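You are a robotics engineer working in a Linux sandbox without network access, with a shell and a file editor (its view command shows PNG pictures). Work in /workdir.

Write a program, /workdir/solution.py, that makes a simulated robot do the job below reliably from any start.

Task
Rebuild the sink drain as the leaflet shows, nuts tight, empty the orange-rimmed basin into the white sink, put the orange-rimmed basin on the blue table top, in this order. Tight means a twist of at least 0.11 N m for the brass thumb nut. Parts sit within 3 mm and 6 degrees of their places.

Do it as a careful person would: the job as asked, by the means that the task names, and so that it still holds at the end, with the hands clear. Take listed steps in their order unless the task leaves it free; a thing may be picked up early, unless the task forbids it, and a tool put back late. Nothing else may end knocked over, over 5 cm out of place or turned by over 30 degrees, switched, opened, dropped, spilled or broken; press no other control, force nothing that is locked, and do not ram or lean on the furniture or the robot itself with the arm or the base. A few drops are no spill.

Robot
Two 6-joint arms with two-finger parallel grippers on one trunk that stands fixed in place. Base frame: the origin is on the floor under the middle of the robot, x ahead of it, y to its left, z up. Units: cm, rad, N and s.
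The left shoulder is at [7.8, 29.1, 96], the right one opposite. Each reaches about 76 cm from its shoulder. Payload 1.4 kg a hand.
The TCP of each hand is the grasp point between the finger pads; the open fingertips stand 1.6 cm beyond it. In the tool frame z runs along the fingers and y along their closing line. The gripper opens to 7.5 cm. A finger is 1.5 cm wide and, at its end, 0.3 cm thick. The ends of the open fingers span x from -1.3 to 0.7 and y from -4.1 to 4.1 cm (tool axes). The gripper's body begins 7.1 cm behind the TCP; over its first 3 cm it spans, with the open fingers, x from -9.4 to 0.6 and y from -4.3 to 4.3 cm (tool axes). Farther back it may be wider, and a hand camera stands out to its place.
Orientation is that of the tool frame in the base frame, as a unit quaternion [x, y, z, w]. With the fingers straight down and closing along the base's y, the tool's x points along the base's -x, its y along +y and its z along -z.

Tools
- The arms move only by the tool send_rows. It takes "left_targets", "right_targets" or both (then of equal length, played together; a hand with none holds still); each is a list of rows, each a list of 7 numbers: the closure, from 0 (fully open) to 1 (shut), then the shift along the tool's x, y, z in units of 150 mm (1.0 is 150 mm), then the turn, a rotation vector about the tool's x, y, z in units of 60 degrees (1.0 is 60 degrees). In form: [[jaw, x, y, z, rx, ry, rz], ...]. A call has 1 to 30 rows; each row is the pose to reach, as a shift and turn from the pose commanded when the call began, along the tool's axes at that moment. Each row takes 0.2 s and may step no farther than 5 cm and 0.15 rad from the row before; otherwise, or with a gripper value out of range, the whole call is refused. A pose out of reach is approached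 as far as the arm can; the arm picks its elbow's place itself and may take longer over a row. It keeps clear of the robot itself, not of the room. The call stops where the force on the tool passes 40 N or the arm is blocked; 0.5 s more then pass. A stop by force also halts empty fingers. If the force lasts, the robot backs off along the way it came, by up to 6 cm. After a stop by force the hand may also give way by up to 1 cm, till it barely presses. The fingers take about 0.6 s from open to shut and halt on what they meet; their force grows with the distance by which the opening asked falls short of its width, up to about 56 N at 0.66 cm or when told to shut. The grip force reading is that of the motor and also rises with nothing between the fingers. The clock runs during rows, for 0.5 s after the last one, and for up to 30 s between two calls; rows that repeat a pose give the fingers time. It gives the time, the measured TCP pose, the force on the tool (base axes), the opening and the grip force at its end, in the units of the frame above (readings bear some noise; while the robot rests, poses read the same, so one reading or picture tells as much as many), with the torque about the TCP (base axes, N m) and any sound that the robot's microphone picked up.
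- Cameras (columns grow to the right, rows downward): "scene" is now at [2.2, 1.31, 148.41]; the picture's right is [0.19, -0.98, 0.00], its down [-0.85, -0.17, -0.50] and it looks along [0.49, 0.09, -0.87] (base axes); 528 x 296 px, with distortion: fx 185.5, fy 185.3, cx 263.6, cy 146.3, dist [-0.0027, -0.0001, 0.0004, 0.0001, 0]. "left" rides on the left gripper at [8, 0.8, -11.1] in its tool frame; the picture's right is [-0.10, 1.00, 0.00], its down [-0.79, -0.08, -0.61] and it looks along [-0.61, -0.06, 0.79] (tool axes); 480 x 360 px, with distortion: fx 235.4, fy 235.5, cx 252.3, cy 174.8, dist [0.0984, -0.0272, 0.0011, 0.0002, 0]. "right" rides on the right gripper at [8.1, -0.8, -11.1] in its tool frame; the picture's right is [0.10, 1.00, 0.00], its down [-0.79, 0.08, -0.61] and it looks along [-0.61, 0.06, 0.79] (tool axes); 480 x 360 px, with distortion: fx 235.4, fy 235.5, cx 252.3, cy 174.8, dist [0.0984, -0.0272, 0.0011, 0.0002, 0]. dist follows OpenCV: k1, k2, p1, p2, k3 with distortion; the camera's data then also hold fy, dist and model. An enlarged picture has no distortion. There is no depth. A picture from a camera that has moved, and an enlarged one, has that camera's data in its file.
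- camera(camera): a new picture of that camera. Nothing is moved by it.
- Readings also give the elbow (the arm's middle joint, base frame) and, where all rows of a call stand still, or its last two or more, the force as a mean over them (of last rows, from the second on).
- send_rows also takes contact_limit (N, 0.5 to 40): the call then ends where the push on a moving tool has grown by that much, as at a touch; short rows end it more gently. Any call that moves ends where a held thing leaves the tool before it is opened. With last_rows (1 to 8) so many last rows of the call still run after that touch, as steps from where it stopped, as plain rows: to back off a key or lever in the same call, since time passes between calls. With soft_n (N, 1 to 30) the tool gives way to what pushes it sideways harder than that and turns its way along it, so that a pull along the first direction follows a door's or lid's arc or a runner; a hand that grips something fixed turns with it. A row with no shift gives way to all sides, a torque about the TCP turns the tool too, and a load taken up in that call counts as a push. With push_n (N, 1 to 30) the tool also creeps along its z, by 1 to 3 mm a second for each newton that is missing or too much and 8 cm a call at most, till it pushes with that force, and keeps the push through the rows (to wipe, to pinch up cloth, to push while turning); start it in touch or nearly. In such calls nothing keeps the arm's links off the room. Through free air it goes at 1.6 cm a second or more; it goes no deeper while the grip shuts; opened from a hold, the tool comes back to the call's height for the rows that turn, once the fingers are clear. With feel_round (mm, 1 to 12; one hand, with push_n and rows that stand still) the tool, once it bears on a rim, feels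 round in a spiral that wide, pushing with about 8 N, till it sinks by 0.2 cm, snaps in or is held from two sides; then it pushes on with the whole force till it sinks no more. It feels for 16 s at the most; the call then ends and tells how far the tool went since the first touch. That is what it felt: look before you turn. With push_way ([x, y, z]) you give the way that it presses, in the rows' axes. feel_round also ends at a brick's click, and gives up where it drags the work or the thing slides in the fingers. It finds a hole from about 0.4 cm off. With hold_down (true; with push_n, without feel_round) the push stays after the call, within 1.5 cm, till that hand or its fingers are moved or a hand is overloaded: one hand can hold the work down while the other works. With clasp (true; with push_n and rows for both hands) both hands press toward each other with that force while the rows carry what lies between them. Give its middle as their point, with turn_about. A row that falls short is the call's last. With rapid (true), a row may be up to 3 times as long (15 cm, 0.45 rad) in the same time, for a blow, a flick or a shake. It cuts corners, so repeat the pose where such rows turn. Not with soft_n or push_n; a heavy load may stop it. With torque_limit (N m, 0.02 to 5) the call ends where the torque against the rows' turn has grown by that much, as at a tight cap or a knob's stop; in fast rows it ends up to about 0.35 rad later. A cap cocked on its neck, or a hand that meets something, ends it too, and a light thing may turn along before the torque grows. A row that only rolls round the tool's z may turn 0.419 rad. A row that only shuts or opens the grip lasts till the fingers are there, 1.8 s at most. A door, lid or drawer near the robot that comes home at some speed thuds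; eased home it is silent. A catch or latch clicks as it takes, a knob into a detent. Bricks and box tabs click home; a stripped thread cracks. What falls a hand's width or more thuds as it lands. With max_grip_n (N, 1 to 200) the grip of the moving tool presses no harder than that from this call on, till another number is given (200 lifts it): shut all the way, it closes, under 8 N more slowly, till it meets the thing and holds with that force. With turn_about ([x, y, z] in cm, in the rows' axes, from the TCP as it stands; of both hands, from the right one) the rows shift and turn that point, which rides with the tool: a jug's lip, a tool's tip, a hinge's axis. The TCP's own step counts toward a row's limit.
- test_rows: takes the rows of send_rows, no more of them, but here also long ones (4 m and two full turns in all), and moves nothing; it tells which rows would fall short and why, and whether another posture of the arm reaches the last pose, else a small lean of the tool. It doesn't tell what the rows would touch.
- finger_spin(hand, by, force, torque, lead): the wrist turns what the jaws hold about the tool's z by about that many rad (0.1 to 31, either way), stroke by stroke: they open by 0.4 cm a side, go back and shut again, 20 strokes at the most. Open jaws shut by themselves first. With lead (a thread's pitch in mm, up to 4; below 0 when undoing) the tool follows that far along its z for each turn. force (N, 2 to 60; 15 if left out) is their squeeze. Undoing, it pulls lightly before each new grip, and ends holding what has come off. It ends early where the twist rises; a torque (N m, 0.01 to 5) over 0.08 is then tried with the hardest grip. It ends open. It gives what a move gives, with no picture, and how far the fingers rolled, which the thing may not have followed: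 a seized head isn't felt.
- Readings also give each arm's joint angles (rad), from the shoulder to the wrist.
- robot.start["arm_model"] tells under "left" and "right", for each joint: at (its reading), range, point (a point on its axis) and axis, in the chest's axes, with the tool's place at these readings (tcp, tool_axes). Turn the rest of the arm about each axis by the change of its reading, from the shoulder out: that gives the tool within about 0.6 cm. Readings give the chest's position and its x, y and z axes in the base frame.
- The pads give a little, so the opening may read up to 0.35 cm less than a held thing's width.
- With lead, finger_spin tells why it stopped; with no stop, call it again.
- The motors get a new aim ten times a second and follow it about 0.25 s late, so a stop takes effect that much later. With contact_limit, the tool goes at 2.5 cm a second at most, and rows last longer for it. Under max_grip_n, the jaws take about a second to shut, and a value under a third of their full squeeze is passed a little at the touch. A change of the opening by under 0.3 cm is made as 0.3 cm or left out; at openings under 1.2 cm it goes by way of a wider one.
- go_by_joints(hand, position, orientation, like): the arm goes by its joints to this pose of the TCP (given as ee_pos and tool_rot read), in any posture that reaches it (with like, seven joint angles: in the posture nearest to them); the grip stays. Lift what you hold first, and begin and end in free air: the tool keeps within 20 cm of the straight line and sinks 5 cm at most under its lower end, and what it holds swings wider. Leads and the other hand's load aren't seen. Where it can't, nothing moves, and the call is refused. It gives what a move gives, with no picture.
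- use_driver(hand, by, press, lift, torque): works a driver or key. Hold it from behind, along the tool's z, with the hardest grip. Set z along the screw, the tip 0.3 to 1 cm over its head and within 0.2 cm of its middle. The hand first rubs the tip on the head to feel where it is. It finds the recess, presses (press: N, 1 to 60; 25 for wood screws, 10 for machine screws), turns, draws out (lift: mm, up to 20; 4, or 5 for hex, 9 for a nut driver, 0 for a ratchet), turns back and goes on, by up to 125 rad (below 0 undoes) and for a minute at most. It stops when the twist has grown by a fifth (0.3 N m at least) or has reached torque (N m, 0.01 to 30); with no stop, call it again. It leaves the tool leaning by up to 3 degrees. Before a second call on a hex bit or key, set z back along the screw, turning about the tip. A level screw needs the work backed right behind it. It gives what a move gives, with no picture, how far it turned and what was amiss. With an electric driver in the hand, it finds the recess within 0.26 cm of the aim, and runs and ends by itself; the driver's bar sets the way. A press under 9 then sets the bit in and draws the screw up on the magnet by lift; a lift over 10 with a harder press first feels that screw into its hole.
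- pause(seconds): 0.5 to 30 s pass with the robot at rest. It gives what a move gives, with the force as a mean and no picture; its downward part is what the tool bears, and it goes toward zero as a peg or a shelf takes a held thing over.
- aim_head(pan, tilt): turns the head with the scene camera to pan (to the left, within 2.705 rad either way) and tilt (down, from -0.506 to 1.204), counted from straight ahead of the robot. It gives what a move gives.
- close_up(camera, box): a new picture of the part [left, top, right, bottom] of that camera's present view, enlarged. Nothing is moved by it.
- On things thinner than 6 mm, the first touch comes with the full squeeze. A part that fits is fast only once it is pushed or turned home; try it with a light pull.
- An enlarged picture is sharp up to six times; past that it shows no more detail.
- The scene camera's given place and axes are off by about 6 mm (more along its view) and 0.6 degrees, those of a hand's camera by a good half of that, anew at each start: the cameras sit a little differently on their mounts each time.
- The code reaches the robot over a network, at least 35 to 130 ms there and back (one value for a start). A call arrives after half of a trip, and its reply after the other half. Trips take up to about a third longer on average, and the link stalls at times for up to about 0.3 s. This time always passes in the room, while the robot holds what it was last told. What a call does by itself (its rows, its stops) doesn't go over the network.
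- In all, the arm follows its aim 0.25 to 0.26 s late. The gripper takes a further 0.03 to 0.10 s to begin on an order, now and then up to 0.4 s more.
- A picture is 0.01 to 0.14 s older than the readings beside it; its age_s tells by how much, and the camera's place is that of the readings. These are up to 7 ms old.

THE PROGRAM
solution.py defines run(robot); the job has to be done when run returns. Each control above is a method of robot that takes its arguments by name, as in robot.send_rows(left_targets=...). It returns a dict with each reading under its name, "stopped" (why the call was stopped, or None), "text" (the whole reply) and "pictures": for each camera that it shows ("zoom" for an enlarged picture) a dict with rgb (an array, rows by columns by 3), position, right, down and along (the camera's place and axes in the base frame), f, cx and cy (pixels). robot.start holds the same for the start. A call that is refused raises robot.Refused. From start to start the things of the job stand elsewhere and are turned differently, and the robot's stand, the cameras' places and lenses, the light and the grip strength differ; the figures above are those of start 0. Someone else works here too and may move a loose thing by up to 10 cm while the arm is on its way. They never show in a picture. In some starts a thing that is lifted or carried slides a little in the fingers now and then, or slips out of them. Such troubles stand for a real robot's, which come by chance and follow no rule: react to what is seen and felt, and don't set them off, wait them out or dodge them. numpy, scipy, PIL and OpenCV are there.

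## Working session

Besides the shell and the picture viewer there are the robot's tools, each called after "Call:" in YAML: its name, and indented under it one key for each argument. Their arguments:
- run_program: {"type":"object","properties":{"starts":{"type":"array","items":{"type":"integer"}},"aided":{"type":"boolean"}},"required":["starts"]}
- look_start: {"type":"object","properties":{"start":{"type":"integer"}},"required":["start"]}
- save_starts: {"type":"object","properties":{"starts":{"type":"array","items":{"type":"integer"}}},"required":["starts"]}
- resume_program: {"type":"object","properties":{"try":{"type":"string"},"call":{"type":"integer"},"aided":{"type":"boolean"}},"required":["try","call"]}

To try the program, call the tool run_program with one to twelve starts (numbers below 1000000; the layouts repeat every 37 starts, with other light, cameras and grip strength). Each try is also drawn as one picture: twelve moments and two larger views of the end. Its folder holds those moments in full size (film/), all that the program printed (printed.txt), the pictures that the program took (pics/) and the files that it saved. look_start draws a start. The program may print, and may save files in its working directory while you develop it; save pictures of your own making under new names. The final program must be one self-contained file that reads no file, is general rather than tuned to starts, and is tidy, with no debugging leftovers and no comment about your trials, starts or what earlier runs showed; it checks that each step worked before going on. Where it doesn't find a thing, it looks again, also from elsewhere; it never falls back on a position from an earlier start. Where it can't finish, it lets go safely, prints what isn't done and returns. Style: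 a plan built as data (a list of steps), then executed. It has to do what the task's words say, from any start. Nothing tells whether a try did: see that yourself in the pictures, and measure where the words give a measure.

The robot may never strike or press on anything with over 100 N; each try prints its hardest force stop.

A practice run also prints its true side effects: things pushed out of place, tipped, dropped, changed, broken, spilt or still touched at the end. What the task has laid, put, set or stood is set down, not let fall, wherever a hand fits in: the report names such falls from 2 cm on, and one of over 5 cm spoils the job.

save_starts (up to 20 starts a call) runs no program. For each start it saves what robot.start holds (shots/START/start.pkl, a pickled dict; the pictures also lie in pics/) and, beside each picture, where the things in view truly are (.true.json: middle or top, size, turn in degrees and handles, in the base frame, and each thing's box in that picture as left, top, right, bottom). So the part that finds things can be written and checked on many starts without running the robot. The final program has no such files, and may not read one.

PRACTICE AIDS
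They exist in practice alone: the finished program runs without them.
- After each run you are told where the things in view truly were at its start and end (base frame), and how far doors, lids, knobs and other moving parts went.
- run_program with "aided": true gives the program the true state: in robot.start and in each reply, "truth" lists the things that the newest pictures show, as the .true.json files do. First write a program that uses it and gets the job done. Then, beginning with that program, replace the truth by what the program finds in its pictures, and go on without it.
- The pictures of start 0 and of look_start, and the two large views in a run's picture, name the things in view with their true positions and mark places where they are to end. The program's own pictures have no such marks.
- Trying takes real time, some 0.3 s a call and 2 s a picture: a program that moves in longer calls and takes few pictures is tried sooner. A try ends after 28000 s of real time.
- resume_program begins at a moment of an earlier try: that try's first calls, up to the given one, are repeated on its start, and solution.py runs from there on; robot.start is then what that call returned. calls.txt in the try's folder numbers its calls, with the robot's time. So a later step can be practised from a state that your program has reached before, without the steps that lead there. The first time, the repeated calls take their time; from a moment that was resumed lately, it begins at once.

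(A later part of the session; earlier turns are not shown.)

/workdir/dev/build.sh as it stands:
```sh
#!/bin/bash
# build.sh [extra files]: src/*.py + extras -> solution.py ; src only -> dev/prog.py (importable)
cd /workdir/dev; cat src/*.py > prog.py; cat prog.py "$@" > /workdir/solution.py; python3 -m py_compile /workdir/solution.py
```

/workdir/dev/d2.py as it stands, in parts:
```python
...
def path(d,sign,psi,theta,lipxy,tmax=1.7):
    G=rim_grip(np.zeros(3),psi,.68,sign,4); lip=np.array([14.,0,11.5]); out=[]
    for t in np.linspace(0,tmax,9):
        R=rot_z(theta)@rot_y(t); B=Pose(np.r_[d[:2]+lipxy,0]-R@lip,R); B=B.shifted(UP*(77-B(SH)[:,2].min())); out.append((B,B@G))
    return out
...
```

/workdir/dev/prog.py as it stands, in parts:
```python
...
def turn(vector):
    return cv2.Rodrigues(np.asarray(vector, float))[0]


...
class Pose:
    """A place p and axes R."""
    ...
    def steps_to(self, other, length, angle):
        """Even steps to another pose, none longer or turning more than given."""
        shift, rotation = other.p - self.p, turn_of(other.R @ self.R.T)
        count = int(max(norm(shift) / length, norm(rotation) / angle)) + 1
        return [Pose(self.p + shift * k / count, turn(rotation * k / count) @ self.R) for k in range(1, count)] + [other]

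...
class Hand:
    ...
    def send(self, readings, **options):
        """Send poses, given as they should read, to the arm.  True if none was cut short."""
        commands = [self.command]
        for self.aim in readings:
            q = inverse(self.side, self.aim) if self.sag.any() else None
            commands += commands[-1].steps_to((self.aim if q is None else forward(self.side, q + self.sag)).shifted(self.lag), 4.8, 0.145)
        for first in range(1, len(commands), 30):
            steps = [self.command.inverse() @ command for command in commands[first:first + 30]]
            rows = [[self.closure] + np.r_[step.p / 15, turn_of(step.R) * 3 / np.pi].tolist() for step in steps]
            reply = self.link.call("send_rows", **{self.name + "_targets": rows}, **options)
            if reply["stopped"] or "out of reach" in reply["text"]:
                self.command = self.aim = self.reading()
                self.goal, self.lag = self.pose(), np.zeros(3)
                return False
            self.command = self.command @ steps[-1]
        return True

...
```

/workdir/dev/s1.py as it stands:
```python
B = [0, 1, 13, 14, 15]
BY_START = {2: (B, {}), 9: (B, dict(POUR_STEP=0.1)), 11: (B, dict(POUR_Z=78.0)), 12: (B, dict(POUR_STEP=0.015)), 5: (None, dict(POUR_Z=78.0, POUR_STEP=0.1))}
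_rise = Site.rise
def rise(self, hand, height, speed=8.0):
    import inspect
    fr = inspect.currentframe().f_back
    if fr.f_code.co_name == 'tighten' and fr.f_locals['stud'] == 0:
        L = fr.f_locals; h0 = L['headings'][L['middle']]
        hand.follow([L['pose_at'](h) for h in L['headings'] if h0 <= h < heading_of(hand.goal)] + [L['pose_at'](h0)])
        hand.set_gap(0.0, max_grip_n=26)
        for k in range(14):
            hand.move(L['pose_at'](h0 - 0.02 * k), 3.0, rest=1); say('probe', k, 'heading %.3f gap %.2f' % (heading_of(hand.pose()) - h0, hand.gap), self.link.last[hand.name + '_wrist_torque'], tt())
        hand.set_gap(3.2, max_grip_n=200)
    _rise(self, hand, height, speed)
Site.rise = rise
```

```bash
cd /workdir/dev && cat src/e_parts.py
```

```text
# ------------------------------------------------------------------ choosing grips

LEANS = np.r_[-0.35, -0.25, -0.15, np.arange(-0.05, 0.71, 0.05)]
TURNS = np.arange(-1.6, 1.61, 0.2)      # of the hand's heading, from the line of the arm
NEVER = 1000.0


def strain(site, hand, kind, pose, foot):
    """How awkward it is to have the hand at this pose on a part; NEVER if it cannot be there."""
    room = hand.room(pose)
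    if room > 0.02:
        room = min(room, hand.room(pose.shifted(UP * (PARTS[kind].height + 2.5))))
    if room <= 0.02:
        return NEVER
    clear = site.clearance(pose, max(PARTS[kind].free_gap, PARTS[kind].grip_gap), but=foot)
    if clear < -0.1:
        return NEVER
    sight = foot + np.linspace(0.15, 0.8, 8)[:, None] * (pose(hand.mount.p) - foot)
    turned = wrap(heading_of(pose) - hand.bearing(foot))
    return float(1.5 * ramp(room, 0.25, 0.02) ** 2 + 2.0 * ramp(clear, 2.0, -0.1) ** 2 + 0.15 * turned ** 2
                 + 0.6 * ramp(site.off_parts(sight, but=foot), 1.5, -0.5))


def holding(held, foot, heading):
    """The hand's pose that has a held part upright at a place."""
    R = swing(FINGERS_DOWN @ held.axis, UP) @ FINGERS_DOWN
    R = rot_z(heading - heading_of(Pose(R=R))) @ R
    return Pose(foot - R @ held.p, R)


def headings_at(hand, kind, held, foot, keyed):
    """The headings that a part may be set down with; the grate's holes must meet the studs."""
    if not (keyed and kind == "grate"):
        return hand.bearing(foot) + TURNS
    turned = wrap(np.pi / 2 - (holding(held, foot, 0.0) @ held).yaw - hand.bearing(foot), np.pi)
    return hand.bearing(foot) + np.array([turned, turned - np.copysign(np.pi, turned)])


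def way_in(site, hand, kind, held, target):
    """The best way to put a part in as it is held: its strain, the heading, and the height to let go at."""
    part, best = PARTS[kind], (NEVER, 0.0, 0.0)
    gap = part.grip_gap - 0.45 if part.hollow else 2.4
    level = holding(held, target, hand.bearing(target))
    drop = next((d for d in np.arange(0.1, part.drop + 0.01, 0.1)
                 if site.bore_clearance(level.shifted(UP * (part.seat + d)), gap)[0] > -0.05), None)
    if drop is None:
        return best
    drop = max(drop, 3.0) if kind == "ball" else drop
    for heading in headings_at(hand, kind, held, target, True):
        pose = holding(held, target + UP * (part.seat + drop), heading)
        cost = strain(site, hand, kind, pose, target) + 0.3 * drop
        if cost < best[0] and hand.room(pose.shifted(UP * (3.5 - part.seat - drop))) > 0.02:
            cost += 0.0 if kind == "nut" else 1.5 * ramp(site.bore_clearance(pose, gap)[1], 0.6, -0.2)
            best = min(best, (cost, heading, part.seat + drop))
    return best


def ball_holds(held):
    """A ball is the same at any lean of the fingers."""
    centre = held(BALL_RADIUS * UP)
    return [Pose(centre, hand_axes(0.0, lean).T) @ Pose(-BALL_RADIUS * UP) for lean in LEANS[4:]]


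def best_grip(site, hand, kind, place, target=None):
    """The best grip on a part, with which it can be put in if a target is given: its strain, heading and lean."""
    best = (NEVER, 0.0, 0.0)
    for lean in sorted(LEANS, key=lambda lean: abs(lean - 0.35)):
        awkward, onward = 4.0 * (lean - 0.35) ** 2, None
        for heading in hand.bearing(place.p) + TURNS:
            pose = place.with_yaw(0.0) @ grip_pose(kind, heading, lean)
            cost = awkward + strain(site, hand, kind, pose, place.p)
            if cost < best[0] and target is not None and kind != "ball":
                if onward is None or kind == "grate":
                    onward = way_in(site, hand, kind, pose.inverse() @ place, target)[0]
                cost += onward
            best = min(best, (cost, heading, lean))
    return best


def best_hand(site, kind, place, target=None):
    """The hand that grips a part best, and that grip; None if neither can."""
    grips = [(best_grip(site, hand, kind, place, target), hand) for hand in site.hands.values()]
    grip, hand = min(grips, key=lambda choice: choice[0][0])
    return (hand, grip) if grip[0] < NEVER else None


# ------------------------------------------------------------------ taking a part

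def sight_part(hand, kind, place, spread):
    """The pose of a part that stands near a place, from the hand's camera; None if it is not there."""
    part = PARTS[kind]
    view = hand.look(drum(place.p, part.radius + 0.5 + 3 * spread, part.height))
    guess = place
    if spread > 0.5:
        places = grid(place.p[:2] - 10, place.p[:2] + 10, place.p[2], 0.2)
        foot, score = best_patch(places, patch_scores(view, kind, places) * (level_distance(places, place.p) < 3.5))
        guess = Pose(foot, place.R) if score > 0.4 else place
    found = fit(view, kind, guess, min(spread, 0.5), 0.03)
    if not found.good():
        return None
    if kind != "grate":
        return found.pose
    holes = find_holes(view, found.pose)
    return None if holes is None else found.pose.with_yaw(holes)


def sight_held(hand, view):
    """Bring up to date how the part sits in the hand.  True if the picture shows it."""
    still, slid = (fit(view, hand.load, view.tool @ hand.held, spread, 1e-3 if hand.load == "ball" else tilt)
                   for spread, tilt in ((0.08, 0.012), (0.5, 0.15)))
    found = slid if slid.support > still.support + 0.15 else still
    if found.good(0.4):
        holes = find_holes(view, found.pose, found.pose.yaw) if hand.load == "grate" else None
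        hand.held = view.tool.inverse() @ (found.pose if holes is None else found.pose.with_yaw(holes))
    return found.good(0.4)


def across(hand, point):
    """The direction in which the arm's first joint moves a point."""
    return rot_z(hand.bearing(point))[:, 1]


def come_over(site, kind, index, target):
    """Choose a hand and a grip, and bring that hand over a loose part.  Gives them and the part's pose."""
    part, place = PARTS[kind], Pose(site.loose[index][1])
    for _ in range(3):
        choice = best_hand(site, kind, place, target) or best_hand(site, kind, place)
        if choice is None:
            raise Trouble("no hand can grip the %s" % kind)
        hand, (_, heading, lean) = choice
        hand.ask_gap(part.free_gap)
        pose = place.with_yaw(0.0) @ grip_pose(kind, heading, lean)
        site.travel(hand, site.raised(hand, pose.shifted(across(hand, place.p)), place.p[2] + part.height + 3.2))
        seen = sight_part(hand, kind, place, 1.0)
        if seen is None:
            raise Trouble("the %s is not where it was seen" % kind)
        site.loose[index] = (kind, seen.p)
        pose = seen.with_yaw(0.0) @ grip_pose(kind, heading, lean)
        cost = strain(site, hand, kind, pose, seen.p)
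        if kind == "grate" and abs(wrap(seen.yaw - place.yaw, np.pi)) > 0.1 or cost >= NEVER:
            place = Pose(seen.p, rot_z(seen.yaw))
            continue
        return hand, heading, lean, seen
    raise Trouble("no grip on the %s was found" % kind)


def take(site, kind, index, target):
    """Grip a loose part and lift it.  Gives the hand that has it."""
    part = PARTS[kind]
    hand, heading, lean, place = come_over(site, kind, index, target)

    def grip():
        level = Pose(place.p) if place.tilt < 0.08 else place.with_yaw(0.0)
        return level @ grip_pose(kind, heading, lean)

    top = part.height - part.ends
    for height, slant in ((2.2, 0.6), (1.4, 0.35), (0.8, 0.15), (0.3, 0.0)):
        hand.creep(grip().shifted(UP * (top + height) + slant * across(hand, place.p)))
        if height == 0.8:
            place = sight_part(hand, kind, place, 0.3)
            if place is None:
                raise Trouble("the %s is not where it was seen" % kind)
    for height in np.linspace(top + 0.3, 0.0, int(top / 0.8) + 2)[1:]:
        miss = hand.creep(grip().shifted(UP * height), gain=(0.5, 0.5, 0.3))
    if miss[2] < -0.4:
        raise Trouble("the fingers did not get down to the %s" % kind)
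    hand.load, hand.held = kind, hand.pose().inverse() @ place
    hand.held.p[1] = -0.5 * part.height * hand.held.axis[1]
    hand.set_gap(part.grip_gap, max_grip_n=200)
    if not hand.holds():
        raise Trouble("the fingers missed the %s" % kind)
    del site.loose[index]
    hand.move(hand.goal.shifted(UP * 1.5), 4.0, rest=1)
    if not hand.holds():
        raise Trouble("the %s slipped out of the fingers" % kind)
    sight_held(hand, hand.look(drum(place.p + 1.5 * UP, part.radius + 1.2, part.height)))
    return hand


def let_go(site, hand, height):
    """Free the part and draw the fingers up to a height."""
    kind, hand.load = hand.load, None
    if kind == "ball":
        hand.set_gap(2.45)
    if kind is not None:
        hand.set_gap(1.2 if kind == "ball" and hand.goal(TIP)[2] < FLOOR_Z else PARTS[kind].free_gap)
    site.rise(hand, height)


def set_aside(site, hand, target=None):
    """Stand the held part on the sink's floor, where it can be gripped anew for putting it in."""
    kind, part = hand.load, PARTS[hand.load]
    choices = []
    for angle in np.radians([180, 150, 210, 120, 240, 90, 270, 65]):
        foot = site.drain + (FLANGE_RADIUS + 1.6 + part.radius) * rot_z(angle)[:, 0]
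        body = drum(foot, part.radius, part.height)
        if min(site.off_furniture(body), site.off_parts(body) - 1.5) > 1.0:
            cost, heading = min((strain(site, hand, kind, holding(hand.held, foot, h), foot), h)
                                for h in headings_at(hand, kind, hand.held, foot, False))
            if cost < NEVER:
                yaw = (holding(hand.held, foot, heading) @ hand.held).yaw
                onward = best_hand(site, kind, Pose(foot, rot_z(yaw)), target) if target is not None else None
                choices.append((cost + (20.0 if onward is None else onward[1][0]), heading, foot))
    if not choices:
        raise Trouble("there is no place to set the %s down" % kind)
    _, heading, foot = min(choices, key=lambda choice: choice[0])
    site.travel(hand, holding(hand.held, foot + 2.2 * UP + 0.6 * across(hand, foot), heading))
    sight_held(hand, hand.look(drum(foot + 2.2 * UP, part.radius + 1.8, part.height)))
    for height, slant, gain in ((1.4, 0.3, 0.5), (0.7, 0.1, 0.5), (0.25, 0.0, 0.3), (-0.15, 0.0, 0.0)):
        hand.creep(holding(hand.held, foot + height * UP + slant * across(hand, foot), heading), hand.held.p, gain)
    let_go(site, hand, FLOOR_Z + part.height + 3.0)
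    site.loose.append((kind, foot))


# ------------------------------------------------------------------ putting a part in

def sight_drain(site, hand, view, drain):
    """Where the drain is for this picture, the arm's small errors being different in each posture."""
    solids = [] if hand.load is None else [
        drum_solid(view.tool @ hand.held, PARTS[hand.load].radius + 0.1, PARTS[hand.load].height * (hand.load != "grate") + 0.4)]
    found = fit(view, "flange", Pose(drain), 0.3, 0.01, lambda points: ~hidden_by(solids, view.camera.p, points))
    return found.pose.p if found.good(0.5, 0.3) and norm(found.pose.p - site.drain) < 1.2 else drain


def feel_in(hand, pose_at, height):
    """Circle with a light push, wider and wider, till the part sinks below the height it is caught at."""
    for radius in (0.25, 0.4, 0.55, 0.7):
        hand.follow([pose_at(height - 0.45).shifted(radius * out) for out in circle(1.0, n=10)[list(range(10)) + [0]]], 3.0)
        if not hand.holds():
            break
        if hand.pose()(hand.held.p)[2] < pose_at(height)(hand.held.p)[2] - 0.3:
            return True
    return False


def lower_in(site, hand, offset, heading, last):
    """Bring the held part over its place and down to a height.  Gives the drain's place as last seen."""
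    kind, part, drain = hand.load, PARTS[hand.load], site.drain

    def pose_at(height, slant=0.0):
        turned = min(headings_at(hand, kind, hand.held, drain, True), key=lambda h: abs(h - heading))
        foot = drain + offset + height * UP + slant * across(hand, drain)
        return holding(hand.held, foot, turned if kind == "grate" else heading)

    start, seen = max(part.entry, STUD_TOP - 0.6), False
    site.travel(hand, pose_at(start + 3.0, 1.0))
    for height, slant in ((2.3, 0.75), (1.7, 0.55), (1.2, 0.35), (0.8, 0.18), (0.45, 0.0)):
        hand.creep(pose_at(start + height, slant), hand.held.p)
        if height in (1.7, 0.8):
            view = hand.look(np.vstack([drum(drain, 6.0, 0.0), drum(drain + offset + UP * (start + height), part.radius, part.height)]))
            seen |= sight_held(hand, view)
            drain = sight_drain(site, hand, view, drain)
    if not seen:
        raise Trouble("the %s is not seen in the fingers" % kind)
    height, felt = start + 0.45, 0
    while height > last + 0.01:
        height = max(last, height - (0.5 if height > part.entry + 0.1 else 1.0))
        miss = hand.creep(pose_at(height), hand.held.p, (0.5, 0.5, 0.0))
        if not hand.holds():
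            raise Trouble("the %s slipped out of the fingers" % kind)
        if miss[2] < -0.45:
            felt, caught = felt + 1, height - miss[2]
            if caught < last + 0.6 and kind != "nut":
                break
            if felt > 2 or not feel_in(hand, pose_at, caught):
                site.rise(hand, hand.goal(TIP)[2] + start + 2.0 - height)
                raise Trouble("the %s does not go in" % kind)
            height = caught - 0.3
    return drain


def in_sight(drain, eye, points):
    """Which points the drain's steps do not hide."""
    seen = np.ones(len(points), bool)
    for radius, z in BORE:
        share = (drain[2] + z - points[:, 2:]) / (eye[2] - points[:, 2:])
        seen &= (share[:, 0] <= 0) | (level_distance(points + share * (eye - points), drain) < radius - 0.05)
    return seen


def is_seated(site, hand, kind, offset):
    """Whether the hand's camera shows a part at its place in the drain."""
    part = PARTS[kind]
    view = hand.look(drum(site.drain, 6.0, 1.5))
    drain = sight_drain(site, hand, view, site.drain)
    seat = drain + offset + part.seat * UP
    if kind == "ball":
        points = seat + np.vstack([circle(r, z, 12) for r, z in ((0.3, 2.1), (0.6, 1.9), (0.6, 1.2))])
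        seen = in_sight(drain, view.camera.p, points)
        return seen.any() and looks_like(kind, view.colours(view.pixels(points[seen]))).mean() > 0.4
    found = fit(view, kind, Pose(seat), 0.2, 0.04, lambda points: in_sight(drain, view.camera.p, points))
    return (found.good(0.5, 0.15) and found.pose.tilt < 0.09 and level_distance(found.pose.p, seat) < 0.5
            and abs(found.pose.p[2] - seat[2]) < 0.4)


def fetch(site, kind, target):
    """Find a part and take it.  Gives the hand that has it."""
    site.survey()
    if not any(other == kind for other, _ in site.loose):
        site.search(kind)
    choices = [(level_distance(foot, site.drain), k) for k, (other, foot) in enumerate(site.loose) if other == kind]
    if not choices:
        raise Trouble("the %s was not found" % kind)
    return take(site, kind, min(choices)[1], target)


def put_in(site, kind, stud=None):
    """Fetch a part and seat it in the drain, a nut on one of the studs."""
    offset = np.zeros(3) if stud is None else STUDS[stud]
    target, tries, failures = site.drain + offset, 0, []
    while len(failures) < 7:
        try:
            hand = next((one for one in site.hands.values() if one.holds()), None)
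            if hand is None:
                hand, tries = fetch(site, kind, target), 0
            holds = ball_holds(hand.held) if kind == "ball" else [hand.held]
            (cost, heading, last), held = min(((way_in(site, hand, kind, h, target), h) for h in holds), key=lambda w: w[0])
            tries += 1
            if cost >= NEVER or tries > 2:
                set_aside(site, hand, target)
                raise Trouble("the %s needs another grip" % kind)
            hand.held = held
            lower_in(site, hand, offset, heading, last)
            let_go(site, hand, FLOOR_Z + (11.0 if kind == "ball" else 6.0))
            if not is_seated(site, hand, kind, offset):
                raise Trouble("the %s is not seated" % kind)
            site.fitted.append(kind)
            return
        except Trouble as trouble:
            failures.append(trouble)
            for one in site.hands.values():
                if not one.holds():
                    let_go(site, one, one.goal(TIP)[2] + 2.0 * (one.goal(TIP)[2] < 82))
    raise failures[-1]


# ------------------------------------------------------------------ tightening a nut

PITCH = 0.08
NUT_GRIP = 26.0         # N; the fingers then slip on the nut long before its thread can strip
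NUT_TORQUE = 0.16       # N m


def on_nut(foot, heading, lean):
    return grip_pose("nut", heading, lean).shifted(foot)


def best_stroke(site, foot):
    """The hand, lean and headings of the widest clockwise stroke about a stud."""
    best = (0.0,)
    for hand in site.hands.values():
        for lean in (0.3, 0.22, 0.38, 0.14, 0.46):
            run = []
            for heading in hand.bearing(foot) + np.arange(1.4, -1.41, -0.1):
                pose = on_nut(foot, heading, lean)
                free = hand.room(pose) > 0.08 and site.clearance(pose, 3.2) > 1.2
                run = run + [heading] if free else []
                merit = 0.1 * len(run) - 2 * abs(lean - 0.3) + 0.3 * (hand.name == "left")
                if len(run) > 5 and merit > best[0]:
                    best = (merit, hand, lean, run)
    if len(best) == 1:
        raise Trouble("no hand can turn the nut")
    return best[1:]


def tighten(site, stud):
    """Run a nut down its stud, stroke by stroke, till it twice resists the given torque."""
    part, drain = PARTS["nut"], site.drain
    hand, lean, headings = best_stroke(site, drain + STUDS[stud] - 0.3 * UP)
    middle, turned, stops = len(headings) // 2, 0.0, 0

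    def pose_at(heading, height=0.0, slant=0.0):
        sunk = min(0.5, PITCH * turned / (2 * np.pi))
        return on_nut(drain + STUDS[stud] + UP * (part.seat - sunk + height) + slant * across(hand, drain), heading, lean)

    hand.ask_gap(part.free_gap)
    site.travel(hand, pose_at(headings[middle], 3.4, 0.8))
    for height, slant in ((2.5, 0.5), (1.8, 0.25), (1.2, 0.1), (0.6, 0.0), (0.0, 0.0)):
        hand.creep(pose_at(headings[middle], height, slant))
        if height == 1.8:
            drain = sight_drain(site, hand, hand.look(drum(drain, 6.0, 1.5)), drain)
    while stops < 2:
        if turned > 2 * np.pi * 12:
            raise Trouble("the nut does not get tight")
        hand.ask_gap(part.free_gap)
        back = [h for h in headings if h > heading_of(hand.goal)][::-1]
        hand.follow([hand.goal] + [pose_at(h) for h in back or headings[:1]], 12.0)
        hand.creep(pose_at(headings[0]))
        hand.ask_gap(0.0)
        whole = hand.follow([pose_at(h) for h in headings], 12.0, max_grip_n=NUT_GRIP, torque_limit=NUT_TORQUE)
        if not 1.3 < hand.gap < 2.0:
            raise Trouble("the nut is not between the fingers")
        turned += headings[0] - heading_of(hand.pose())
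        stops = 0 if whole else stops + 1
    hand.set_gap(part.free_gap, max_grip_n=200)
    site.rise(hand, FLOOR_Z + 6.0)
```

```bash
cd /workdir/dev && cat src/f_basin.py
```

```text
# ------------------------------------------------------------------ the basin

BASIN_SHAPE = np.vstack([circle(BASIN_RADIUS, 10.2, 24), circle(14.5, BASIN_HEIGHT, 24), circle(12.2, 5.0, 24), circle(10.7, 0, 24)])
LIP = np.array([14.0, 0.0, 11.5])
CARRY_Z = 80.0
POUR_Z = 70.5
FULL_TILT = 1.65
POUR_STEP = 0.035
RIM_DEPTH = 4.0

# which way round the fingers are, the grip's angle from the lip, and the lip's direction when the tilt begins and ends
POURS = [(sign, grip, first + shift, last + shift)
         for sign, grip, first, last in ((1, -120, -82, -82), (1, -105, -75, -75), (1, 90, 60, 112), (1, 105, 75, 112),
                                         (-1, -90, -45, -45), (-1, 120, 160, 160), (-1, 105, 150, 150))
         for shift in (-30, -15, 0, 15, 30)]


def rim_grip(sign, depth=RIM_DEPTH):
    """The tool's pose astride the rim on the basin's x axis, slanting in under its skirt."""
    along = np.array([-np.sin(0.65), 0.0, -np.cos(0.65)])
    closing = sign * np.array([np.cos(0.65), 0.0, -np.sin(0.65)])
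    R = np.c_[np.cross(closing, along), closing, along] @ rot_y(-0.36)
    return Pose(np.array([14.2, 0.0, 10.85]) + depth * along, R) @ Pose(-TIP)


def basin_margin(site, hand, basin, held):
    """Above 0 where the arm can hold the basin at a pose, and both keep clear of everything."""
    tool = basin @ held.inverse()
    q = hand.joints_for(tool)
    if joint_room(q) < 0:
        return -1.0
    joints = chain(hand.side, q)[0]
    arm = np.vstack([np.linspace(joints[k], joints[k + 1], 6) for k in (1, 2, 3)])
    shape, body = basin(BASIN_SHAPE), tool(BODY_POINTS)

    def off_tap(points):
        off = points - site.drain - TAP
        return np.linalg.norm(np.c_[np.minimum(off[:, 0], 0), off[:, 1], off[:, 2] - np.clip(off[:, 2], 0, 5)], axis=1).min()

    clear = min(off_tap(shape) - 1.5, off_tap(body) - 1.5, off_tap(arm) - 5.0, site.before_leaflet(shape).min(),
                (np.abs(shape) - CHEST).max(1).min(), shape[:, 0].min() - 12.0, body_clearance(hand.side, tool),
                body[:, 2].min() - RIM_Z - 1.5, arm[:, 2].min() - RIM_Z - 6.0,
                np.linalg.norm(shape[:, None] - arm, axis=-1).min() - 5.0)
    return min(joint_room(q), clear / 15)


def tilted(site, pour, lip, tilt):
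    """The basin's pose, its x axis through the grip, with its lip over a point of the sink."""
    grip, first, last = np.radians(pour[1:])
    R = rot_z(first + (last - first) * tilt / FULL_TILT) @ rot_y(tilt)
    basin = Pose(site.drain + np.r_[lip, 0.0] - R @ LIP, R @ rot_z(grip))
    points = basin(BASIN_SHAPE)
    least = np.maximum(max(POUR_Z, CARRY_Z - 10 * tilt), RIM_Z + 3.0 - 2.0 * np.maximum(0, site.in_sink(points) - 2.5))
    return basin.shifted(UP * (least - points[:, 2]).max())


def between(first, last):
    """Even steps from one pose of the basin to another."""
    return first.steps_to(last, 5.0, 0.25)


def least_margin(site, hand, poses, held, floor=0.0):
    least = 1.0
    for pose in poses:
        least = min(least, basin_margin(site, hand, pose, held))
        if least <= floor:
            break
    return least


def plan_pour(site, hand, foot, tabs):
    """Where to grip the basin and how to tilt it, with the widest margins: direction of the grip, pour and lip."""
    pours = []
    for pour in POURS:
        held, best = rim_grip(pour[0]).inverse(), (0.0, None)
        for lip in [(x, y) for x in (-8, -4, 0, 5) for y in (-5, 0, 5)]:
            poses = (tilted(site, pour, lip, tilt) for tilt in (FULL_TILT, 0.0, 1.2, 0.8, 0.4, 1.0, 1.4))
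            margin = least_margin(site, hand, poses, held, best[0])
            best = (margin, lip) if margin > best[0] else best
        pours.append((best[0] * (1.0 if pour[:2] == (-1, -90) else 0.4), pour, best[1]))
    best = (0.0, None)
    for margin, pour, lip in sorted(pours, key=lambda choice: -choice[0]):
        if margin <= best[0]:
            break
        held, over_sink = rim_grip(pour[0]).inverse(), tilted(site, pour, lip, 0.0)
        for yaw in np.arange(-np.pi, np.pi, 0.15):
            place = Pose(foot, rot_z(yaw))
            if abs(wrap(yaw - tabs, np.pi)) > 0.55 and hand.room(place @ rim_grip(pour[0], -5.0)) > 0.05:
                lifted = place.shifted(UP * (CARRY_Z - TABLE_Z))
                merit = (min(margin, least_margin(site, hand, [place, lifted] + between(lifted, over_sink), held, best[0]))
                         - 0.01 * abs(wrap(yaw - over_sink.yaw)))
                best = (merit, (yaw, pour, lip)) if merit > best[0] else best
    if best[1] is None:
        raise Trouble("the arm cannot pour from where the basin stands")
    return best[1]


def basin_in(site, view):
    """The foot of the basin that a picture shows on the table, or None."""
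    places = grid(site.drain[:2] - (45, 85), site.drain[:2] + (50, 10), TABLE_Z, 0.5)
    foot, score = best_patch(places, patch_scores(view, "basin", places))
    if score < 0.3:
        return None
    found = fit(view, "basin", fit(view, "basin", Pose(foot), 0.8, 0.02).pose, 0.4, 0.02)
    return found.pose.p if found.good() and found.pose.tilt < 0.1 and abs(found.pose.p[2] - TABLE_Z) < 3.5 else None


def find_basin(site):
    for reach in (0, 15):
        view = site.head_view(site.drain[0] + np.array([-25 - reach, 28 + reach]),
                              site.drain[1] + np.array([-68, -15 + reach]), [TABLE_Z, TABLE_Z + BASIN_HEIGHT])
        foot = basin_in(site, view)
        if foot is not None:
            return np.r_[foot[:2], TABLE_Z]
    raise Trouble("the basin was not found")


def sight_rim(hand, basin, spread, tilt):
    """The basin's pose from the part of its rim that the hand's camera sees; None if it is not there."""
    found = fit(hand.look(), "basin", basin, spread, tilt)
    return found.pose if found.good(0.5, 0.1) else None


def grip_basin(site):
    """Shut the right hand on the basin's rim.  Gives the pour that this grip was chosen for."""
    hand = site.hands["right"]
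    foot = find_basin(site)
    hand.ask_gap(5.0)
    site.go_to_see(hand, foot + BASIN_HEIGHT * UP, 0.0, 0.8, 36.0)
    view = hand.look()
    foot = basin_in(site, view)
    if foot is None:
        raise Trouble("the basin is not where it was seen")
    yaw, pour, lip = plan_pour(site, hand, foot, find_tabs(view, foot))
    place = Pose(foot, rot_z(yaw))
    site.travel(hand, place @ rim_grip(pour[0], -5.0))
    hand.creep(place @ rim_grip(pour[0], -3.5))
    seen = sight_rim(hand, place, 0.5, 0.01)
    if seen is None or norm(seen.p - place.p) > 2.5:
        raise Trouble("the basin is not where it was seen")
    place = Pose(seen.p, place.R)
    for depth in (-2.0, 0.0, 2.0, RIM_DEPTH):
        miss = hand.creep(place @ rim_grip(pour[0], depth))
    site.basin, hand.held = place, hand.pose().inverse() @ place
    hand.set_gap(0.0, rows=3, max_grip_n=200)
    if norm(miss) > 0.8 or not 1.0 < hand.gap < 3.2:
        release_basin(site)
        raise Trouble("the fingers missed the basin's rim")
    hand.load = "basin"
    return pour, lip


def release_basin(site):
    hand = site.hands["right"]
    hand.load, hand.sag = None, np.zeros(6)
    hand.set_gap(5.0, rows=3)
    hand.move(hand.goal.shifted(site.basin.R @ (rim_grip(1, -5.0).p - rim_grip(1).p)), 5.0)


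def carry(hand, poses, speed=6.0):
    """Take the basin through poses."""
    for pose in poses:
        done = hand.bear(pose @ hand.held.inverse(), speed) or hand.bear(pose @ hand.held.inverse(), speed)
        if not hand.holds():
            raise Trouble("the basin slipped out of the fingers")
        if not done:
            raise Trouble("the arm was stopped with the basin")


def sight_basin_held(site, hand):
    """See with the head's camera whether the basin has swung in the fingers, and take that into account."""
    basin = hand.pose() @ hand.held
    view = site.enlarged(basin(BASIN_SHAPE) * 1.2 - 0.2 * basin.p)
    found = fit(view, "basin", fit(view, "basin", basin, 1.5, 0.08).pose, 0.6, 0.03)
    if found.good(0.45) and norm(found.pose.axis - basin.axis) > 0.04:
        hand.held = hand.pose().inverse() @ basin.turned(swing(basin.axis, found.pose.axis), hand.pose().p)


def empty_basin(site):
    hand = site.hands["right"]
    for attempt in range(4):
        try:
            pour, lip = grip_basin(site)
            break
        except Trouble:
            if attempt == 3:
                raise
    lifted = site.basin.shifted(UP * (CARRY_Z - TABLE_Z))
    carry(hand, [site.basin.shifted(UP * height) for height in (0.7, 1.4, 2.1, 2.8, 3.6, 4.6)] + [lifted], 3.0)
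    sight_basin_held(site, hand)
    carry(hand, between(lifted, tilted(site, pour, lip, 0.0)))
    sight_basin_held(site, hand)
    tilts = np.r_[0.2, 0.4, 0.55, 0.7, np.arange(0.8, 1.45, POUR_STEP), 1.5, FULL_TILT]
    carry(hand, [tilted(site, pour, lip, tilt) for tilt in tilts], 4.0)
    site.link.call("pause", seconds=3.0)
    sight_basin_held(site, hand)
    reached = (hand.pose() @ hand.held).tilt
    carry(hand, [tilted(site, pour, lip, tilt) for tilt in np.linspace(FULL_TILT, 0.0, 8)[1:]])
    if reached < 1.5:
        raise Trouble("the basin could not be tilted far enough")


def put_basin_down(site):
    """Set the basin down where it stood, and check that it stands there."""
    hand = site.hands["right"]
    sight_basin_held(site, hand)
    carry(hand, between(hand.goal @ hand.held, site.basin.shifted(UP * (CARRY_Z - TABLE_Z))))
    sight_basin_held(site, hand)
    carry(hand, [site.basin.shifted(UP * height) for height in (4.0, 2.4, 1.2, 0.6)], 3.0)
    sag = hand.sag
    for share in (0.66, 0.33, 0.0):
        hand.sag = share * sag
        hand.move(site.basin @ hand.held.inverse(), 3.0, rest=1)
    release_basin(site)
    foot = find_basin(site)
    if abs(foot[1] - site.drain[1]) > TABLE_SIDE - 5 or site.in_sink(foot) > -8:
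        raise Trouble("the basin does not stand on the table top")
```

```bash
cd /workdir/dev && cat src/b_vision.py
```

```text
# ------------------------------------------------------------------ pictures

class View:
    """A picture with its camera's pose and lens."""

    def __init__(self, picture, white=None):
        self.raw = cv2.GaussianBlur(picture["rgb"].astype(np.float32), (0, 0), 0.9)
        self.height, self.width = self.raw.shape[:2]
        axes = np.array([picture["right"], picture["down"], picture["along"]], float).T
        self.read = Pose(picture["position"], Rotation.from_matrix(axes).as_matrix())
        self.camera = self.read
        self.focal = np.array([picture["f"], picture.get("fy", picture["f"])], float)
        self.middle = np.array([picture["cx"], picture["cy"]], float)
        self.distortion = np.array(picture.get("dist", np.zeros(5)), float)
        self.joints = self.tool = self.solids = None
        self.balance(np.full(3, 170.0) if white is None else white)

    def balance(self, white):
        self.image = ((self.raw + 3) / white).astype(np.float32)

    def pixels(self, points):
        inside = (np.asarray(points, float) - self.camera.p) @ self.camera.R
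        depth = np.maximum(inside[..., 2], 1e-3)
        x, y = inside[..., 0] / depth, inside[..., 1] / depth
        r = np.minimum(x * x + y * y, 2.5)
        k1, k2, p1, p2, k3 = self.distortion
        grow = 1 + r * (k1 + r * (k2 + r * k3))
        return np.stack([x * grow + 2 * p1 * x * y + p2 * (r + 2 * x * x),
                         y * grow + 2 * p2 * x * y + p1 * (r + 2 * y * y)], -1) * self.focal + self.middle

    def rays(self, pixels):
        pixels = np.asarray(pixels, float)
        plain = ((pixels - self.middle) / self.focal).reshape(-1, 1, 2)
        if self.distortion.any():
            plain = cv2.undistortPoints(plain, np.eye(3), self.distortion)
        rays = np.c_[plain.reshape(-1, 2), np.ones(len(plain))] @ self.camera.R.T
        return rays.reshape(pixels.shape[:-1] + (3,))

    def on_level(self, pixels, z):
        rays = self.rays(pixels)
        return self.camera.p + rays * ((z - self.camera.p[2]) / np.minimum(rays[..., 2:], -1e-3))

    def colours(self, pixels):
        grid = np.asarray(pixels, np.float32)
        flat = grid if grid.ndim == 3 else grid.reshape(1, -1, 2)
        found = cv2.remap(self.image, flat[..., 0], flat[..., 1], cv2.INTER_LINEAR, borderMode=cv2.BORDER_REPLICATE)
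        return found.reshape(grid.shape[:-1] + (3,))

    def within(self, pixels, border=2):
        u, v = pixels[..., 0], pixels[..., 1]
        return (u >= border) & (v >= border) & (u < self.width - 1 - border) & (v < self.height - 1 - border)

    def sees(self, points):
        """Which points lie in the picture, and not behind the camera's own hand."""
        seen = self.within(self.pixels(points))
        if self.solids is not None:
            to_tool = self.tool.inverse()
            seen &= ~hidden_by(self.solids, to_tool(self.camera.p), to_tool(points))
        return seen

    def scale(self, point):
        """Pixels for each cm at that point."""
        return self.focal[0] / max(1.0, (point - self.camera.p) @ self.camera.axis)

    def box_round(self, points, zoom=6.0):
        """The box to enlarge to have these points in it."""
        pixels = self.pixels(points)
        size = np.array([self.width, self.height], float)
        low, high = np.clip(pixels.min(0), 0, size), np.clip(pixels.max(0), 0, size)
        half = size / 2 * np.clip(((high - low) / size).max(), 1 / zoom, 1)
        middle = np.clip((low + high) / 2, half, size - half)
        return [float(x) for x in np.r_[middle - half, middle + half]]


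def hue(colours):
    """Redness and blueness against green, and brightness, of white-balanced colours."""
    red, green, blue = colours[..., 0], colours[..., 1], colours[..., 2]
    return np.log(red / green), np.log(blue / green), (red + green + blue) / 3


def looks_like(kind, colours):
    """From 0 to 1, how well the colours suit that kind of thing."""
    red, blue, bright = hue(colours)
    if kind == "cup":
        return ramp(red, -0.33, -0.55) * ramp(blue, 0.25, 0.1)
    if kind == "funnel":
        return ramp(blue, 0.3, 0.45)
    if kind == "sieve":
        return ramp(blue, -0.35, -0.6) * ramp(red, 0.6, 0.45)
    if kind == "nut":
        return ramp(blue, -0.12, -0.3) * ramp(red, 0.6, 0.45)
    if kind in ("ball", "basin"):
        return ramp(red, 0.3, 0.55)
    if kind == "grate":
        return ramp(blue, -0.02, -0.07) * ramp(blue, -0.45, -0.3) * ramp(bright, 0.25, 0.4) * ramp(np.abs(red), 0.2, 0.12)
    if kind == "ring":
        return ramp(bright, 0.34, 0.22) * ramp(np.abs(red), 0.35, 0.22) * ramp(np.abs(blue), 0.35, 0.22)
    return ramp(np.abs(red), 0.22, 0.14) * ramp(np.abs(blue), 0.22, 0.14)


# ------------------------------------------------------------------ fitting round things to a picture

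@dataclass(frozen=True)
class Rim:
    """A circle of a thing; its own surface lies inside (1) or outside (-1) of it."""
    radius: float
    z: float
    solid: int = 1
    arc: str = "all"        # or the half that is "near" to or "far" from the camera


RIMS = {
    "cup": [Rim(2.01, 4.0), Rim(1.755, 4.0, -1)],
    "ball": [],
    "ring": [Rim(2.9, 0.13, 1, "near"), Rim(2.89, 0.67, 1, "far"), Rim(2.44, 0.77, -1, "near"),
             Rim(2.4, 0.03, -1, "far")],
    "funnel": [Rim(2.89, 3.4), Rim(2.2, 3.4, -1), Rim(2.89, 2.7, 1, "near")],
    "sieve": [Rim(2.9, 1.5), Rim(1.78, 1.5, -1), Rim(2.89, 0.98, 1, "near")],
    "grate": [Rim(4.7, 0.3), Rim(4.7, 0.02, 1, "near")],
    "nut": [Rim(0.88, 1.4), Rim(0.26, 1.4, -1), Rim(0.885, 0.0, 1, "near")],
    "basin": [Rim(14.25, 11.5), Rim(12.85, 10.15, -1, "far")],
    "drain": [Rim(FLANGE_RADIUS, 0.0), Rim(4.82, -0.08), Rim(3.03, -0.62)],
    "flange": [Rim(FLANGE_RADIUS, 0.0)],
}


@dataclass
class Fit:
    pose: Pose
    support: float          # the share of the visible outline at which an edge was found
    seen: float             # the share of the outline that is visible
    weight: np.ndarray      # what the edges tell of place and tilt, as an information matrix
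    error: float

    def good(self, support=0.6, seen=0.3):
        return self.support >= support and self.seen >= seen


def outline(kind, pose, eye):
    """Points of the thing's edges, tangents and directions into its surface, in its own frame."""
    eye = pose.inverse()(eye)
    if kind == "ball":
        sight = eye - BALL_RADIUS * UP
        ring = circle(1.0) @ swing(UP, unit(sight)).T
        sine = BALL_RADIUS / norm(sight)
        points = BALL_RADIUS * (UP + ring * np.sqrt(1 - sine ** 2) + unit(sight) * sine)
        return points, np.cross(unit(sight), ring), -ring
    points, tangents, inward = [], [], []
    for rim in RIMS[kind]:
        out = circle(1.0, n=int(np.clip(24 + 16 * rim.radius, 24, 120)))
        facing = out @ eye - rim.radius
        out = out[{"all": np.ones(len(out), bool), "near": facing > 0.5, "far": facing < -0.5}[rim.arc]]
        points.append(out * rim.radius + rim.z * UP)
        tangents.append(np.cross(UP, out))
        inward.append(-rim.solid * out)
    return np.vstack(points), np.vstack(tangents), np.vstack(inward)


def edge_strengths(view, kind, pixels, normals, reach):
    """Along each outward normal: how much each place looks like the thing's edge, and the gradient."""
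    steps = np.arange(-reach - 2.5, reach + 2.6, 0.5)
    places = pixels[:, None] + normals[:, None] * steps[None, :, None]
    colours = view.colours(places)
    inner, outer = colours[:, :-10], colours[:, 10:]
    gradient = np.linalg.norm(colours[:, 6:-4] - colours[:, 4:-6], axis=-1)
    contrast = gradient / (np.linalg.norm(inner + outer, axis=-1) / 2 + 0.15)
    strength = np.tanh(contrast / 0.04) * looks_like(kind, inner) * view.within(places[:, 5:-5])
    ratio = outer.sum(-1) / inner.sum(-1)
    if kind in ("drain", "flange"):
        strength *= ramp(ratio, 1.0, 1.06) * looks_like(kind, outer)
    elif kind == "ring":
        strength *= ramp(ratio, 1.15, 1.5)
    elif kind == "ball":
        strength *= 1 - 0.9 * looks_like(kind, outer)
    peak = np.zeros(gradient.shape, bool)
    peak[:, 1:-1] = (gradient[:, 1:-1] >= gradient[:, :-2]) & (gradient[:, 1:-1] > gradient[:, 2:])
    before, after = np.roll(gradient, 1, 1), np.roll(gradient, -1, 1)
    fine = 0.25 * np.clip((before - after) / np.minimum(before - 2 * gradient + after, -1e-9), -1, 1)
    return strength * peak, steps[5:-5] + fine


def fit(view, kind, guess, spread, tilt=0.02, mask=None):
    """Find the pose of a round thing near a guess; spread and tilt say how far off that may be."""
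    sigma = np.r_[np.broadcast_to(spread, 3), tilt, tilt]
    dice = np.random.default_rng(0)
    state = np.zeros(5)

    def posed(x):
        return Pose(guess.p + x[:3], turn(guess.R @ [x[3], x[4], 0]) @ guess.R)

    first = float(np.clip(2.5 * sigma[:3].max() * view.scale(guess.p), 4, 40))
    result = Fit(guess, 0.0, 0.0, np.zeros((5, 5)), np.inf)
    for stage, reach in enumerate((first, max(4.0, first / 3), 3.0, 2.0)):
        pose = posed(state)
        points, tangents, inward = outline(kind, pose, view.camera.p)
        seen = view.sees(pose(points))
        if mask is not None:
            seen &= mask(pose(points))
        if seen.sum() < 8:
            return result
        points, tangents, inward = points[seen], tangents[seen], inward[seen]
        pixels = view.pixels(pose(points))
        normals = unit(view.pixels(pose(points + 0.01 * tangents)) - pixels)[:, ::-1] * [1, -1]
        normals *= -np.sign(((view.pixels(pose(points + 0.01 * inward)) - pixels) * normals).sum(1))[:, None]
        slope = np.stack([((view.pixels(posed(state + 1e-3 * e)(points)) - pixels) * normals).sum(1)
                          for e in np.eye(5)], 1) * 1e3 * sigma
        strength, offset = edge_strengths(view, kind, pixels, normals, np.ceil(reach))
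        rows, columns = np.nonzero(strength > 0.15)
        if len(rows) < 6:
            return result
        prior, step = state / sigma, np.zeros(5)
        if stage < 2:
            odds = strength[rows, columns] ** 2
            picks = dice.choice(len(rows), (600, 4), p=odds / odds.sum())
            a, b = slope[rows[picks]], offset[rows[picks], columns[picks]]
            steps = np.linalg.solve(a.transpose(0, 2, 1) @ a + 0.3 * np.eye(5),
                                    a.transpose(0, 2, 1) @ b[..., None] - 0.3 * prior[:, None])[..., 0]
            steps[0] = 0
            near = np.max([np.roll(strength, k, 1) * np.exp(-(k / 4.0) ** 2) for k in range(-6, 7)], 0)
            index = np.round(2 * (steps @ slope.T + np.ceil(reach))).astype(int)
            inside = (index >= 0) & (index < near.shape[1])
            score = (near[np.arange(len(near)), np.clip(index, 0, near.shape[1] - 1)] * inside).sum(1)
            step = steps[np.argmax(score - 0.7 * ((steps + prior) ** 2).sum(1))]
        for width in (2.0, 1.5, 1.0, 1.0, 0.8):
            pull = strength * np.exp(-0.5 * ((offset - (slope @ step)[:, None]) / width) ** 2)
            best = pull.argmax(1)
            weight, wanted = pull[np.arange(len(pull)), best], offset[np.arange(len(pull)), best]
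            information = slope.T @ (slope * weight[:, None])
            step = np.linalg.solve(information + np.eye(5), slope.T @ (weight * wanted) - prior)
        state = state + step * sigma
    miss = np.abs(wanted - slope @ step)
    found = (weight > 0.15) & (miss < 1.2)
    return Fit(posed(state), float(found.mean()), float(seen.mean()), information / np.outer(sigma, sigma),
               float(np.median(miss[found])) if found.any() else np.inf)


# ------------------------------------------------------------------ finding things in a picture

# the height at which a thing shows its colour, between which radii, and from where on it must not
PATCHES = {"cup": (2.6, 0, 1.7, 3.7), "ball": (1.1, 0, 0.8, 1.7), "ring": (0.5, 2.4, 2.9, 3.5),
           "funnel": (3.0, 0, 2.5, 3.9), "sieve": (1.4, 1.9, 2.7, 3.5), "grate": (0.3, 3.5, 4.5, 5.2),
           "nut": (0.9, 0, 0.7, 1.5), "basin": (11.3, 13.3, 14.1, 16.5)}


def grid(low, high, z, step):
    x, y = np.meshgrid(np.arange(low[0], high[0], step), np.arange(low[1], high[1], step), indexing="ij")
    return np.stack([x, y, np.full(x.shape, z)], -1)


def patch_scores(view, kind, places):
    """For each place of a grid, up to 1, how well the picture shows such a thing standing there."""
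    z, inner, outer, beyond = PATCHES[kind]
    step = places[1, 0, 0] - places[0, 0, 0]
    seen = view.sees(places.reshape(-1, 3) + z * UP).reshape(places.shape[:2]).astype(np.float32)
    colours = view.colours(view.pixels(places + z * UP))
    like = looks_like(kind, colours)
    if kind == "ring":
        red, _, bright = hue(colours)
        around = cv2.GaussianBlur(np.log(bright) * seen, (0, 0), 1.5 / step) / (cv2.GaussianBlur(seen, (0, 0), 1.5 / step) + 1e-6)
        like = ramp(around - np.log(bright), 0.1, 0.4) * ramp(np.abs(red), 0.45, 0.3)
    steps = np.arange(-int((beyond + 0.7) / step), int((beyond + 0.7) / step) + 1) * step
    radius = np.hypot(*np.meshgrid(steps, steps))

    def mean(low, high, least):
        kernel = ((radius >= low) & (radius <= high)).astype(np.float32)
        total, count = (cv2.filter2D(values.astype(np.float32), -1, kernel, borderType=cv2.BORDER_CONSTANT)
                        for values in (like * seen, seen))
        return total / np.maximum(count, least * kernel.sum())

    scores = mean(inner, outer, 0.6) - 2 * mean(beyond, beyond + 0.7, 0.3)
    return scores - 2 * mean(0, 1.7, 0.3) if kind == "ring" else scores


def best_patch(places, scores):
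    """The middle of the best-scoring patch, and its score."""
    best = np.unravel_index(scores.argmax(), scores.shape)
    weights = np.clip(scores - scores[best] + 0.1, 0, None) * (level_distance(places, places[best]) < 1.5)
    return np.tensordot(weights, places, 2) / weights.sum(), float(scores[best])


def find_leaflet(view, drain):
    """The line x = a y + b on which the white leaflet stands behind the parts, or None."""
    places = grid(drain[:2] + (8, 20), drain[:2] + (34, 44), TABLE_Z, 0.25)[:, ::4]
    pixels = view.pixels(places)
    red, blue, bright = hue(view.colours(pixels))
    white = (np.abs(blue - red) < 0.15) & (blue > -0.1) & (bright > 0.5) & view.within(pixels)
    begins = white[:-4] & white[2:-2] & white[4:]
    feet = np.array([places[column.argmax(), k] for k, column in enumerate(begins.T) if column.any()])
    if len(feet) < 8:
        return None
    lines = [np.polyfit([a[1], b[1]], [a[0], b[0]], 1) for k, a in enumerate(feet) for b in feet[k + 5:]]
    on_line = max((np.abs(np.polyval(line, feet[:, 1]) - feet[:, 0]) < 0.5 for line in lines if abs(line[0]) < 0.5),
                  key=np.sum, default=np.zeros(1))
    return np.polyfit(feet[on_line, 1], feet[on_line, 0], 1) if on_line.sum() >= 8 else None


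def finger_corner(view, which, gap):
    """The pixel of the outer corner of a dark finger's end against a brighter ground, or None."""
    ends = view.tool([[0.7, which * (gap / 2 + y), z] for y, z in ((0.3, 1.6), (0.5, 0.1), (0.0, 1.6))])
    corner, back, inner = view.pixels(ends)
    steps = np.arange(-1.2, 1.2, 0.008) * view.scale(ends[0])
    places = corner + np.stack(np.meshgrid(steps, steps), -1)
    score = 1.0
    for along, other, shares in ((back - corner, inner - corner, np.linspace(0.1, 0.8, 8)),
                                 (inner - corner, back - corner, np.linspace(0.3, 0.7, 3))):
        out = unit(along)[::-1] * [1.2, -1.2]
        out *= -np.sign(out @ other)
        sides = [[hue(view.colours(places + share * along + way * out))[2] for share in shares] for way in (1, -1)]
        score = score * np.clip(np.log(np.divide(*sides)), 0, None).mean(0) * ramp(np.mean(sides[1], 0), 0.9, 0.7)
    if score.max() < 0.02:
        return None
    best = places[np.unravel_index(score.argmax(), score.shape)]
    weights = np.clip(score - 0.8 * score.max(), 0, None) * (np.linalg.norm(places - best, axis=-1) < 4)
    return np.tensordot(weights, places, 2) / weights.sum()


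def find_flange(view, around, reach):
    """The middle of a dark disc on the sink's white floor, and that white; None if there is none."""
    step = 0.4
    x, y = np.meshgrid(*[np.arange(-reach - 9, reach + 9, step)] * 2, indexing="ij")
    places = np.stack([x + around[0], y + around[1], np.full(x.shape, FLOOR_Z)], -1)
    seen = view.sees(places.reshape(-1, 3)).reshape(x.shape).astype(np.float32)
    colours = view.colours(view.pixels(places))
    red, blue, bright = hue(colours)
    level = (np.log(bright) - 2 * np.maximum(0, blue - red - 0.25)).astype(np.float32)
    u, v = np.meshgrid(*[np.arange(-21, 22) * step] * 2, indexing="ij")
    radius, angle = np.hypot(u, v), np.arctan2(v, u)

    def mean(where):
        kernel = (where / where.sum()).astype(np.float32)
        share = cv2.filter2D(seen, -1, kernel, borderType=cv2.BORDER_CONSTANT)
        return cv2.filter2D(level * seen, -1, kernel, borderType=cv2.BORDER_CONSTANT) / (share + 1e-6), share

    contrasts = []
    for k in range(8):
        sector = np.abs(wrap(angle - k * np.pi / 4)) < np.pi / 8
        (inner, inner_seen), (outer, outer_seen) = (mean(sector & (radius > low) & (radius < high))
                                                    for low, high in ((3.8, 5.4), (6.0, 7.6)))
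        contrasts.append(np.where(np.minimum(inner_seen, outer_seen) > 0.4, np.minimum(outer - inner, 0.5), 0))
    score = np.sort(contrasts, 0)[1:].mean(0) * (np.maximum(np.abs(x), np.abs(y)) <= reach)
    best = np.unravel_index(score.argmax(), score.shape)
    if score[best] < 0.2:
        return None
    distance = np.linalg.norm(places - places[best], axis=-1)
    floor = view.pixels(places[(distance > 6.5) & (distance < 9) & (seen > 0)]).round().astype(int)
    whites = view.raw[floor[:, 1], floor[:, 0]] + 3
    return places[best], whites[whites.sum(1) >= np.median(whites.sum(1))].mean(0)


def find_studs(view, drain):
    """The direction in which the drain's two studs stand, or None."""
    angles = np.pi / 2 + np.arange(-0.35, 0.35, 0.005)
    scores = np.zeros(len(angles))
    for way in (0, np.pi):
        feet = drain(STUDS[0, 1] * np.c_[np.cos(angles + way), np.sin(angles + way), 0 * angles])
        across = unit(np.cross(UP, feet - view.camera.p))[:, None]
        middles = feet[:, None] + np.linspace(0.0, 0.8, 9)[:, None] * UP
        seen = view.sees(middles.reshape(-1, 3)).reshape(middles.shape[:2])
        for side in (-1, 1):
            inner, outer = (np.log(hue(view.colours(view.pixels(middles + side * r * across)))[2]) for r in (0.21, 0.29))
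            scores += (np.tanh(np.abs(inner - outer) / 0.15) * seen).mean(1)
    return peak(angles, scores) if scores.max() > 1.5 * np.median(scores) else None


def peak(places, scores):
    """Where the scores are highest, finer than their steps."""
    best = scores.argmax()
    weights = np.clip(scores - (0.8 * scores[best] + 0.2 * np.median(scores)), 0, None)
    weights[np.abs(np.arange(len(scores)) - best) > 12] = 0
    return float(weights @ places / max(weights.sum(), 1e-9))


def find_holes(view, grate, near=None):
    """The direction in which the grate's two holes lie, or None."""
    angles = np.arange(-1.7, 1.7, 0.01) if near is None else near + np.arange(-0.3, 0.3, 0.005)
    scores, count = np.zeros(len(angles)), np.zeros(len(angles))
    for way in (0, np.pi):
        middles = STUDS[0, 1] * np.c_[np.cos(angles + way), np.sin(angles + way), 0 * angles] + 0.16 * UP
        inner, outer = (grate.with_yaw(0.0)(middles[:, None] + shape)
                        for shape in (np.vstack([circle(0.1, n=4), circle(0.22, n=10)]), circle(0.56, 0.14, 14)))
        seen = view.sees(outer.reshape(-1, 3)).reshape(outer.shape[:2]).mean(1) > 0.7
        plate = np.median(view.colours(view.pixels(outer)), 1)
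        scores += seen * np.linalg.norm(np.log(view.colours(view.pixels(inner)) / plate[:, None]), axis=-1).mean(1)
        count += seen
    scores /= np.maximum(count, 1) ** 0.5
    return peak(angles, scores) if scores.max() > max(0.2, 2.5 * np.median(scores)) else None


def find_tabs(view, basin):
    """The direction in which the basin's two orange tabs lie."""
    angles = np.arange(0, np.pi, 0.03)
    turns = angles[:, None] + np.r_[np.linspace(-0.22, 0.22, 9), np.pi + np.linspace(-0.22, 0.22, 9)]
    points = basin + np.stack([15.4 * np.cos(turns), 15.4 * np.sin(turns), np.full(turns.shape, 11.1)], -1)
    seen = view.sees(points.reshape(-1, 3)).reshape(turns.shape)
    scores = (looks_like("basin", view.colours(view.pixels(points))) * seen).sum(1) / np.maximum(seen.sum(1), 9)
    weights = np.clip(scores - 0.8 * scores.max(), 0, None)
    return float(np.angle(weights @ np.exp(2j * angles)) / 2)
```

```bash
cd /workdir/dev && sed -i 's/self.command = self.command @ steps\[-1\]/self.command = commands[first + len(steps) - 1]/' src/c_hand.py && grep -n "self.command = " src/c_hand.py && ./build.sh dbg.py wrap.py s1.py && python3 - <<'E'
import sys; sys.path.insert(0,'.')
from prog import *
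p=Pose([1,2,3],turn([.3,.2,.1]))
for i in range(5000):
    q=Pose([1,2,3],turn(np.random.randn(3)*.3))
    p=p.steps_to(q,4.8,.145)[-1]
print(np.abs(p.R@p.R.T-np.eye(3)).max())
E
```

```text
19:        self.command = self.aim = self.reading()
170:                self.command = self.aim = self.reading()
173:            self.command = commands[first + len(steps) - 1]
1.1102230246251565e-16
```

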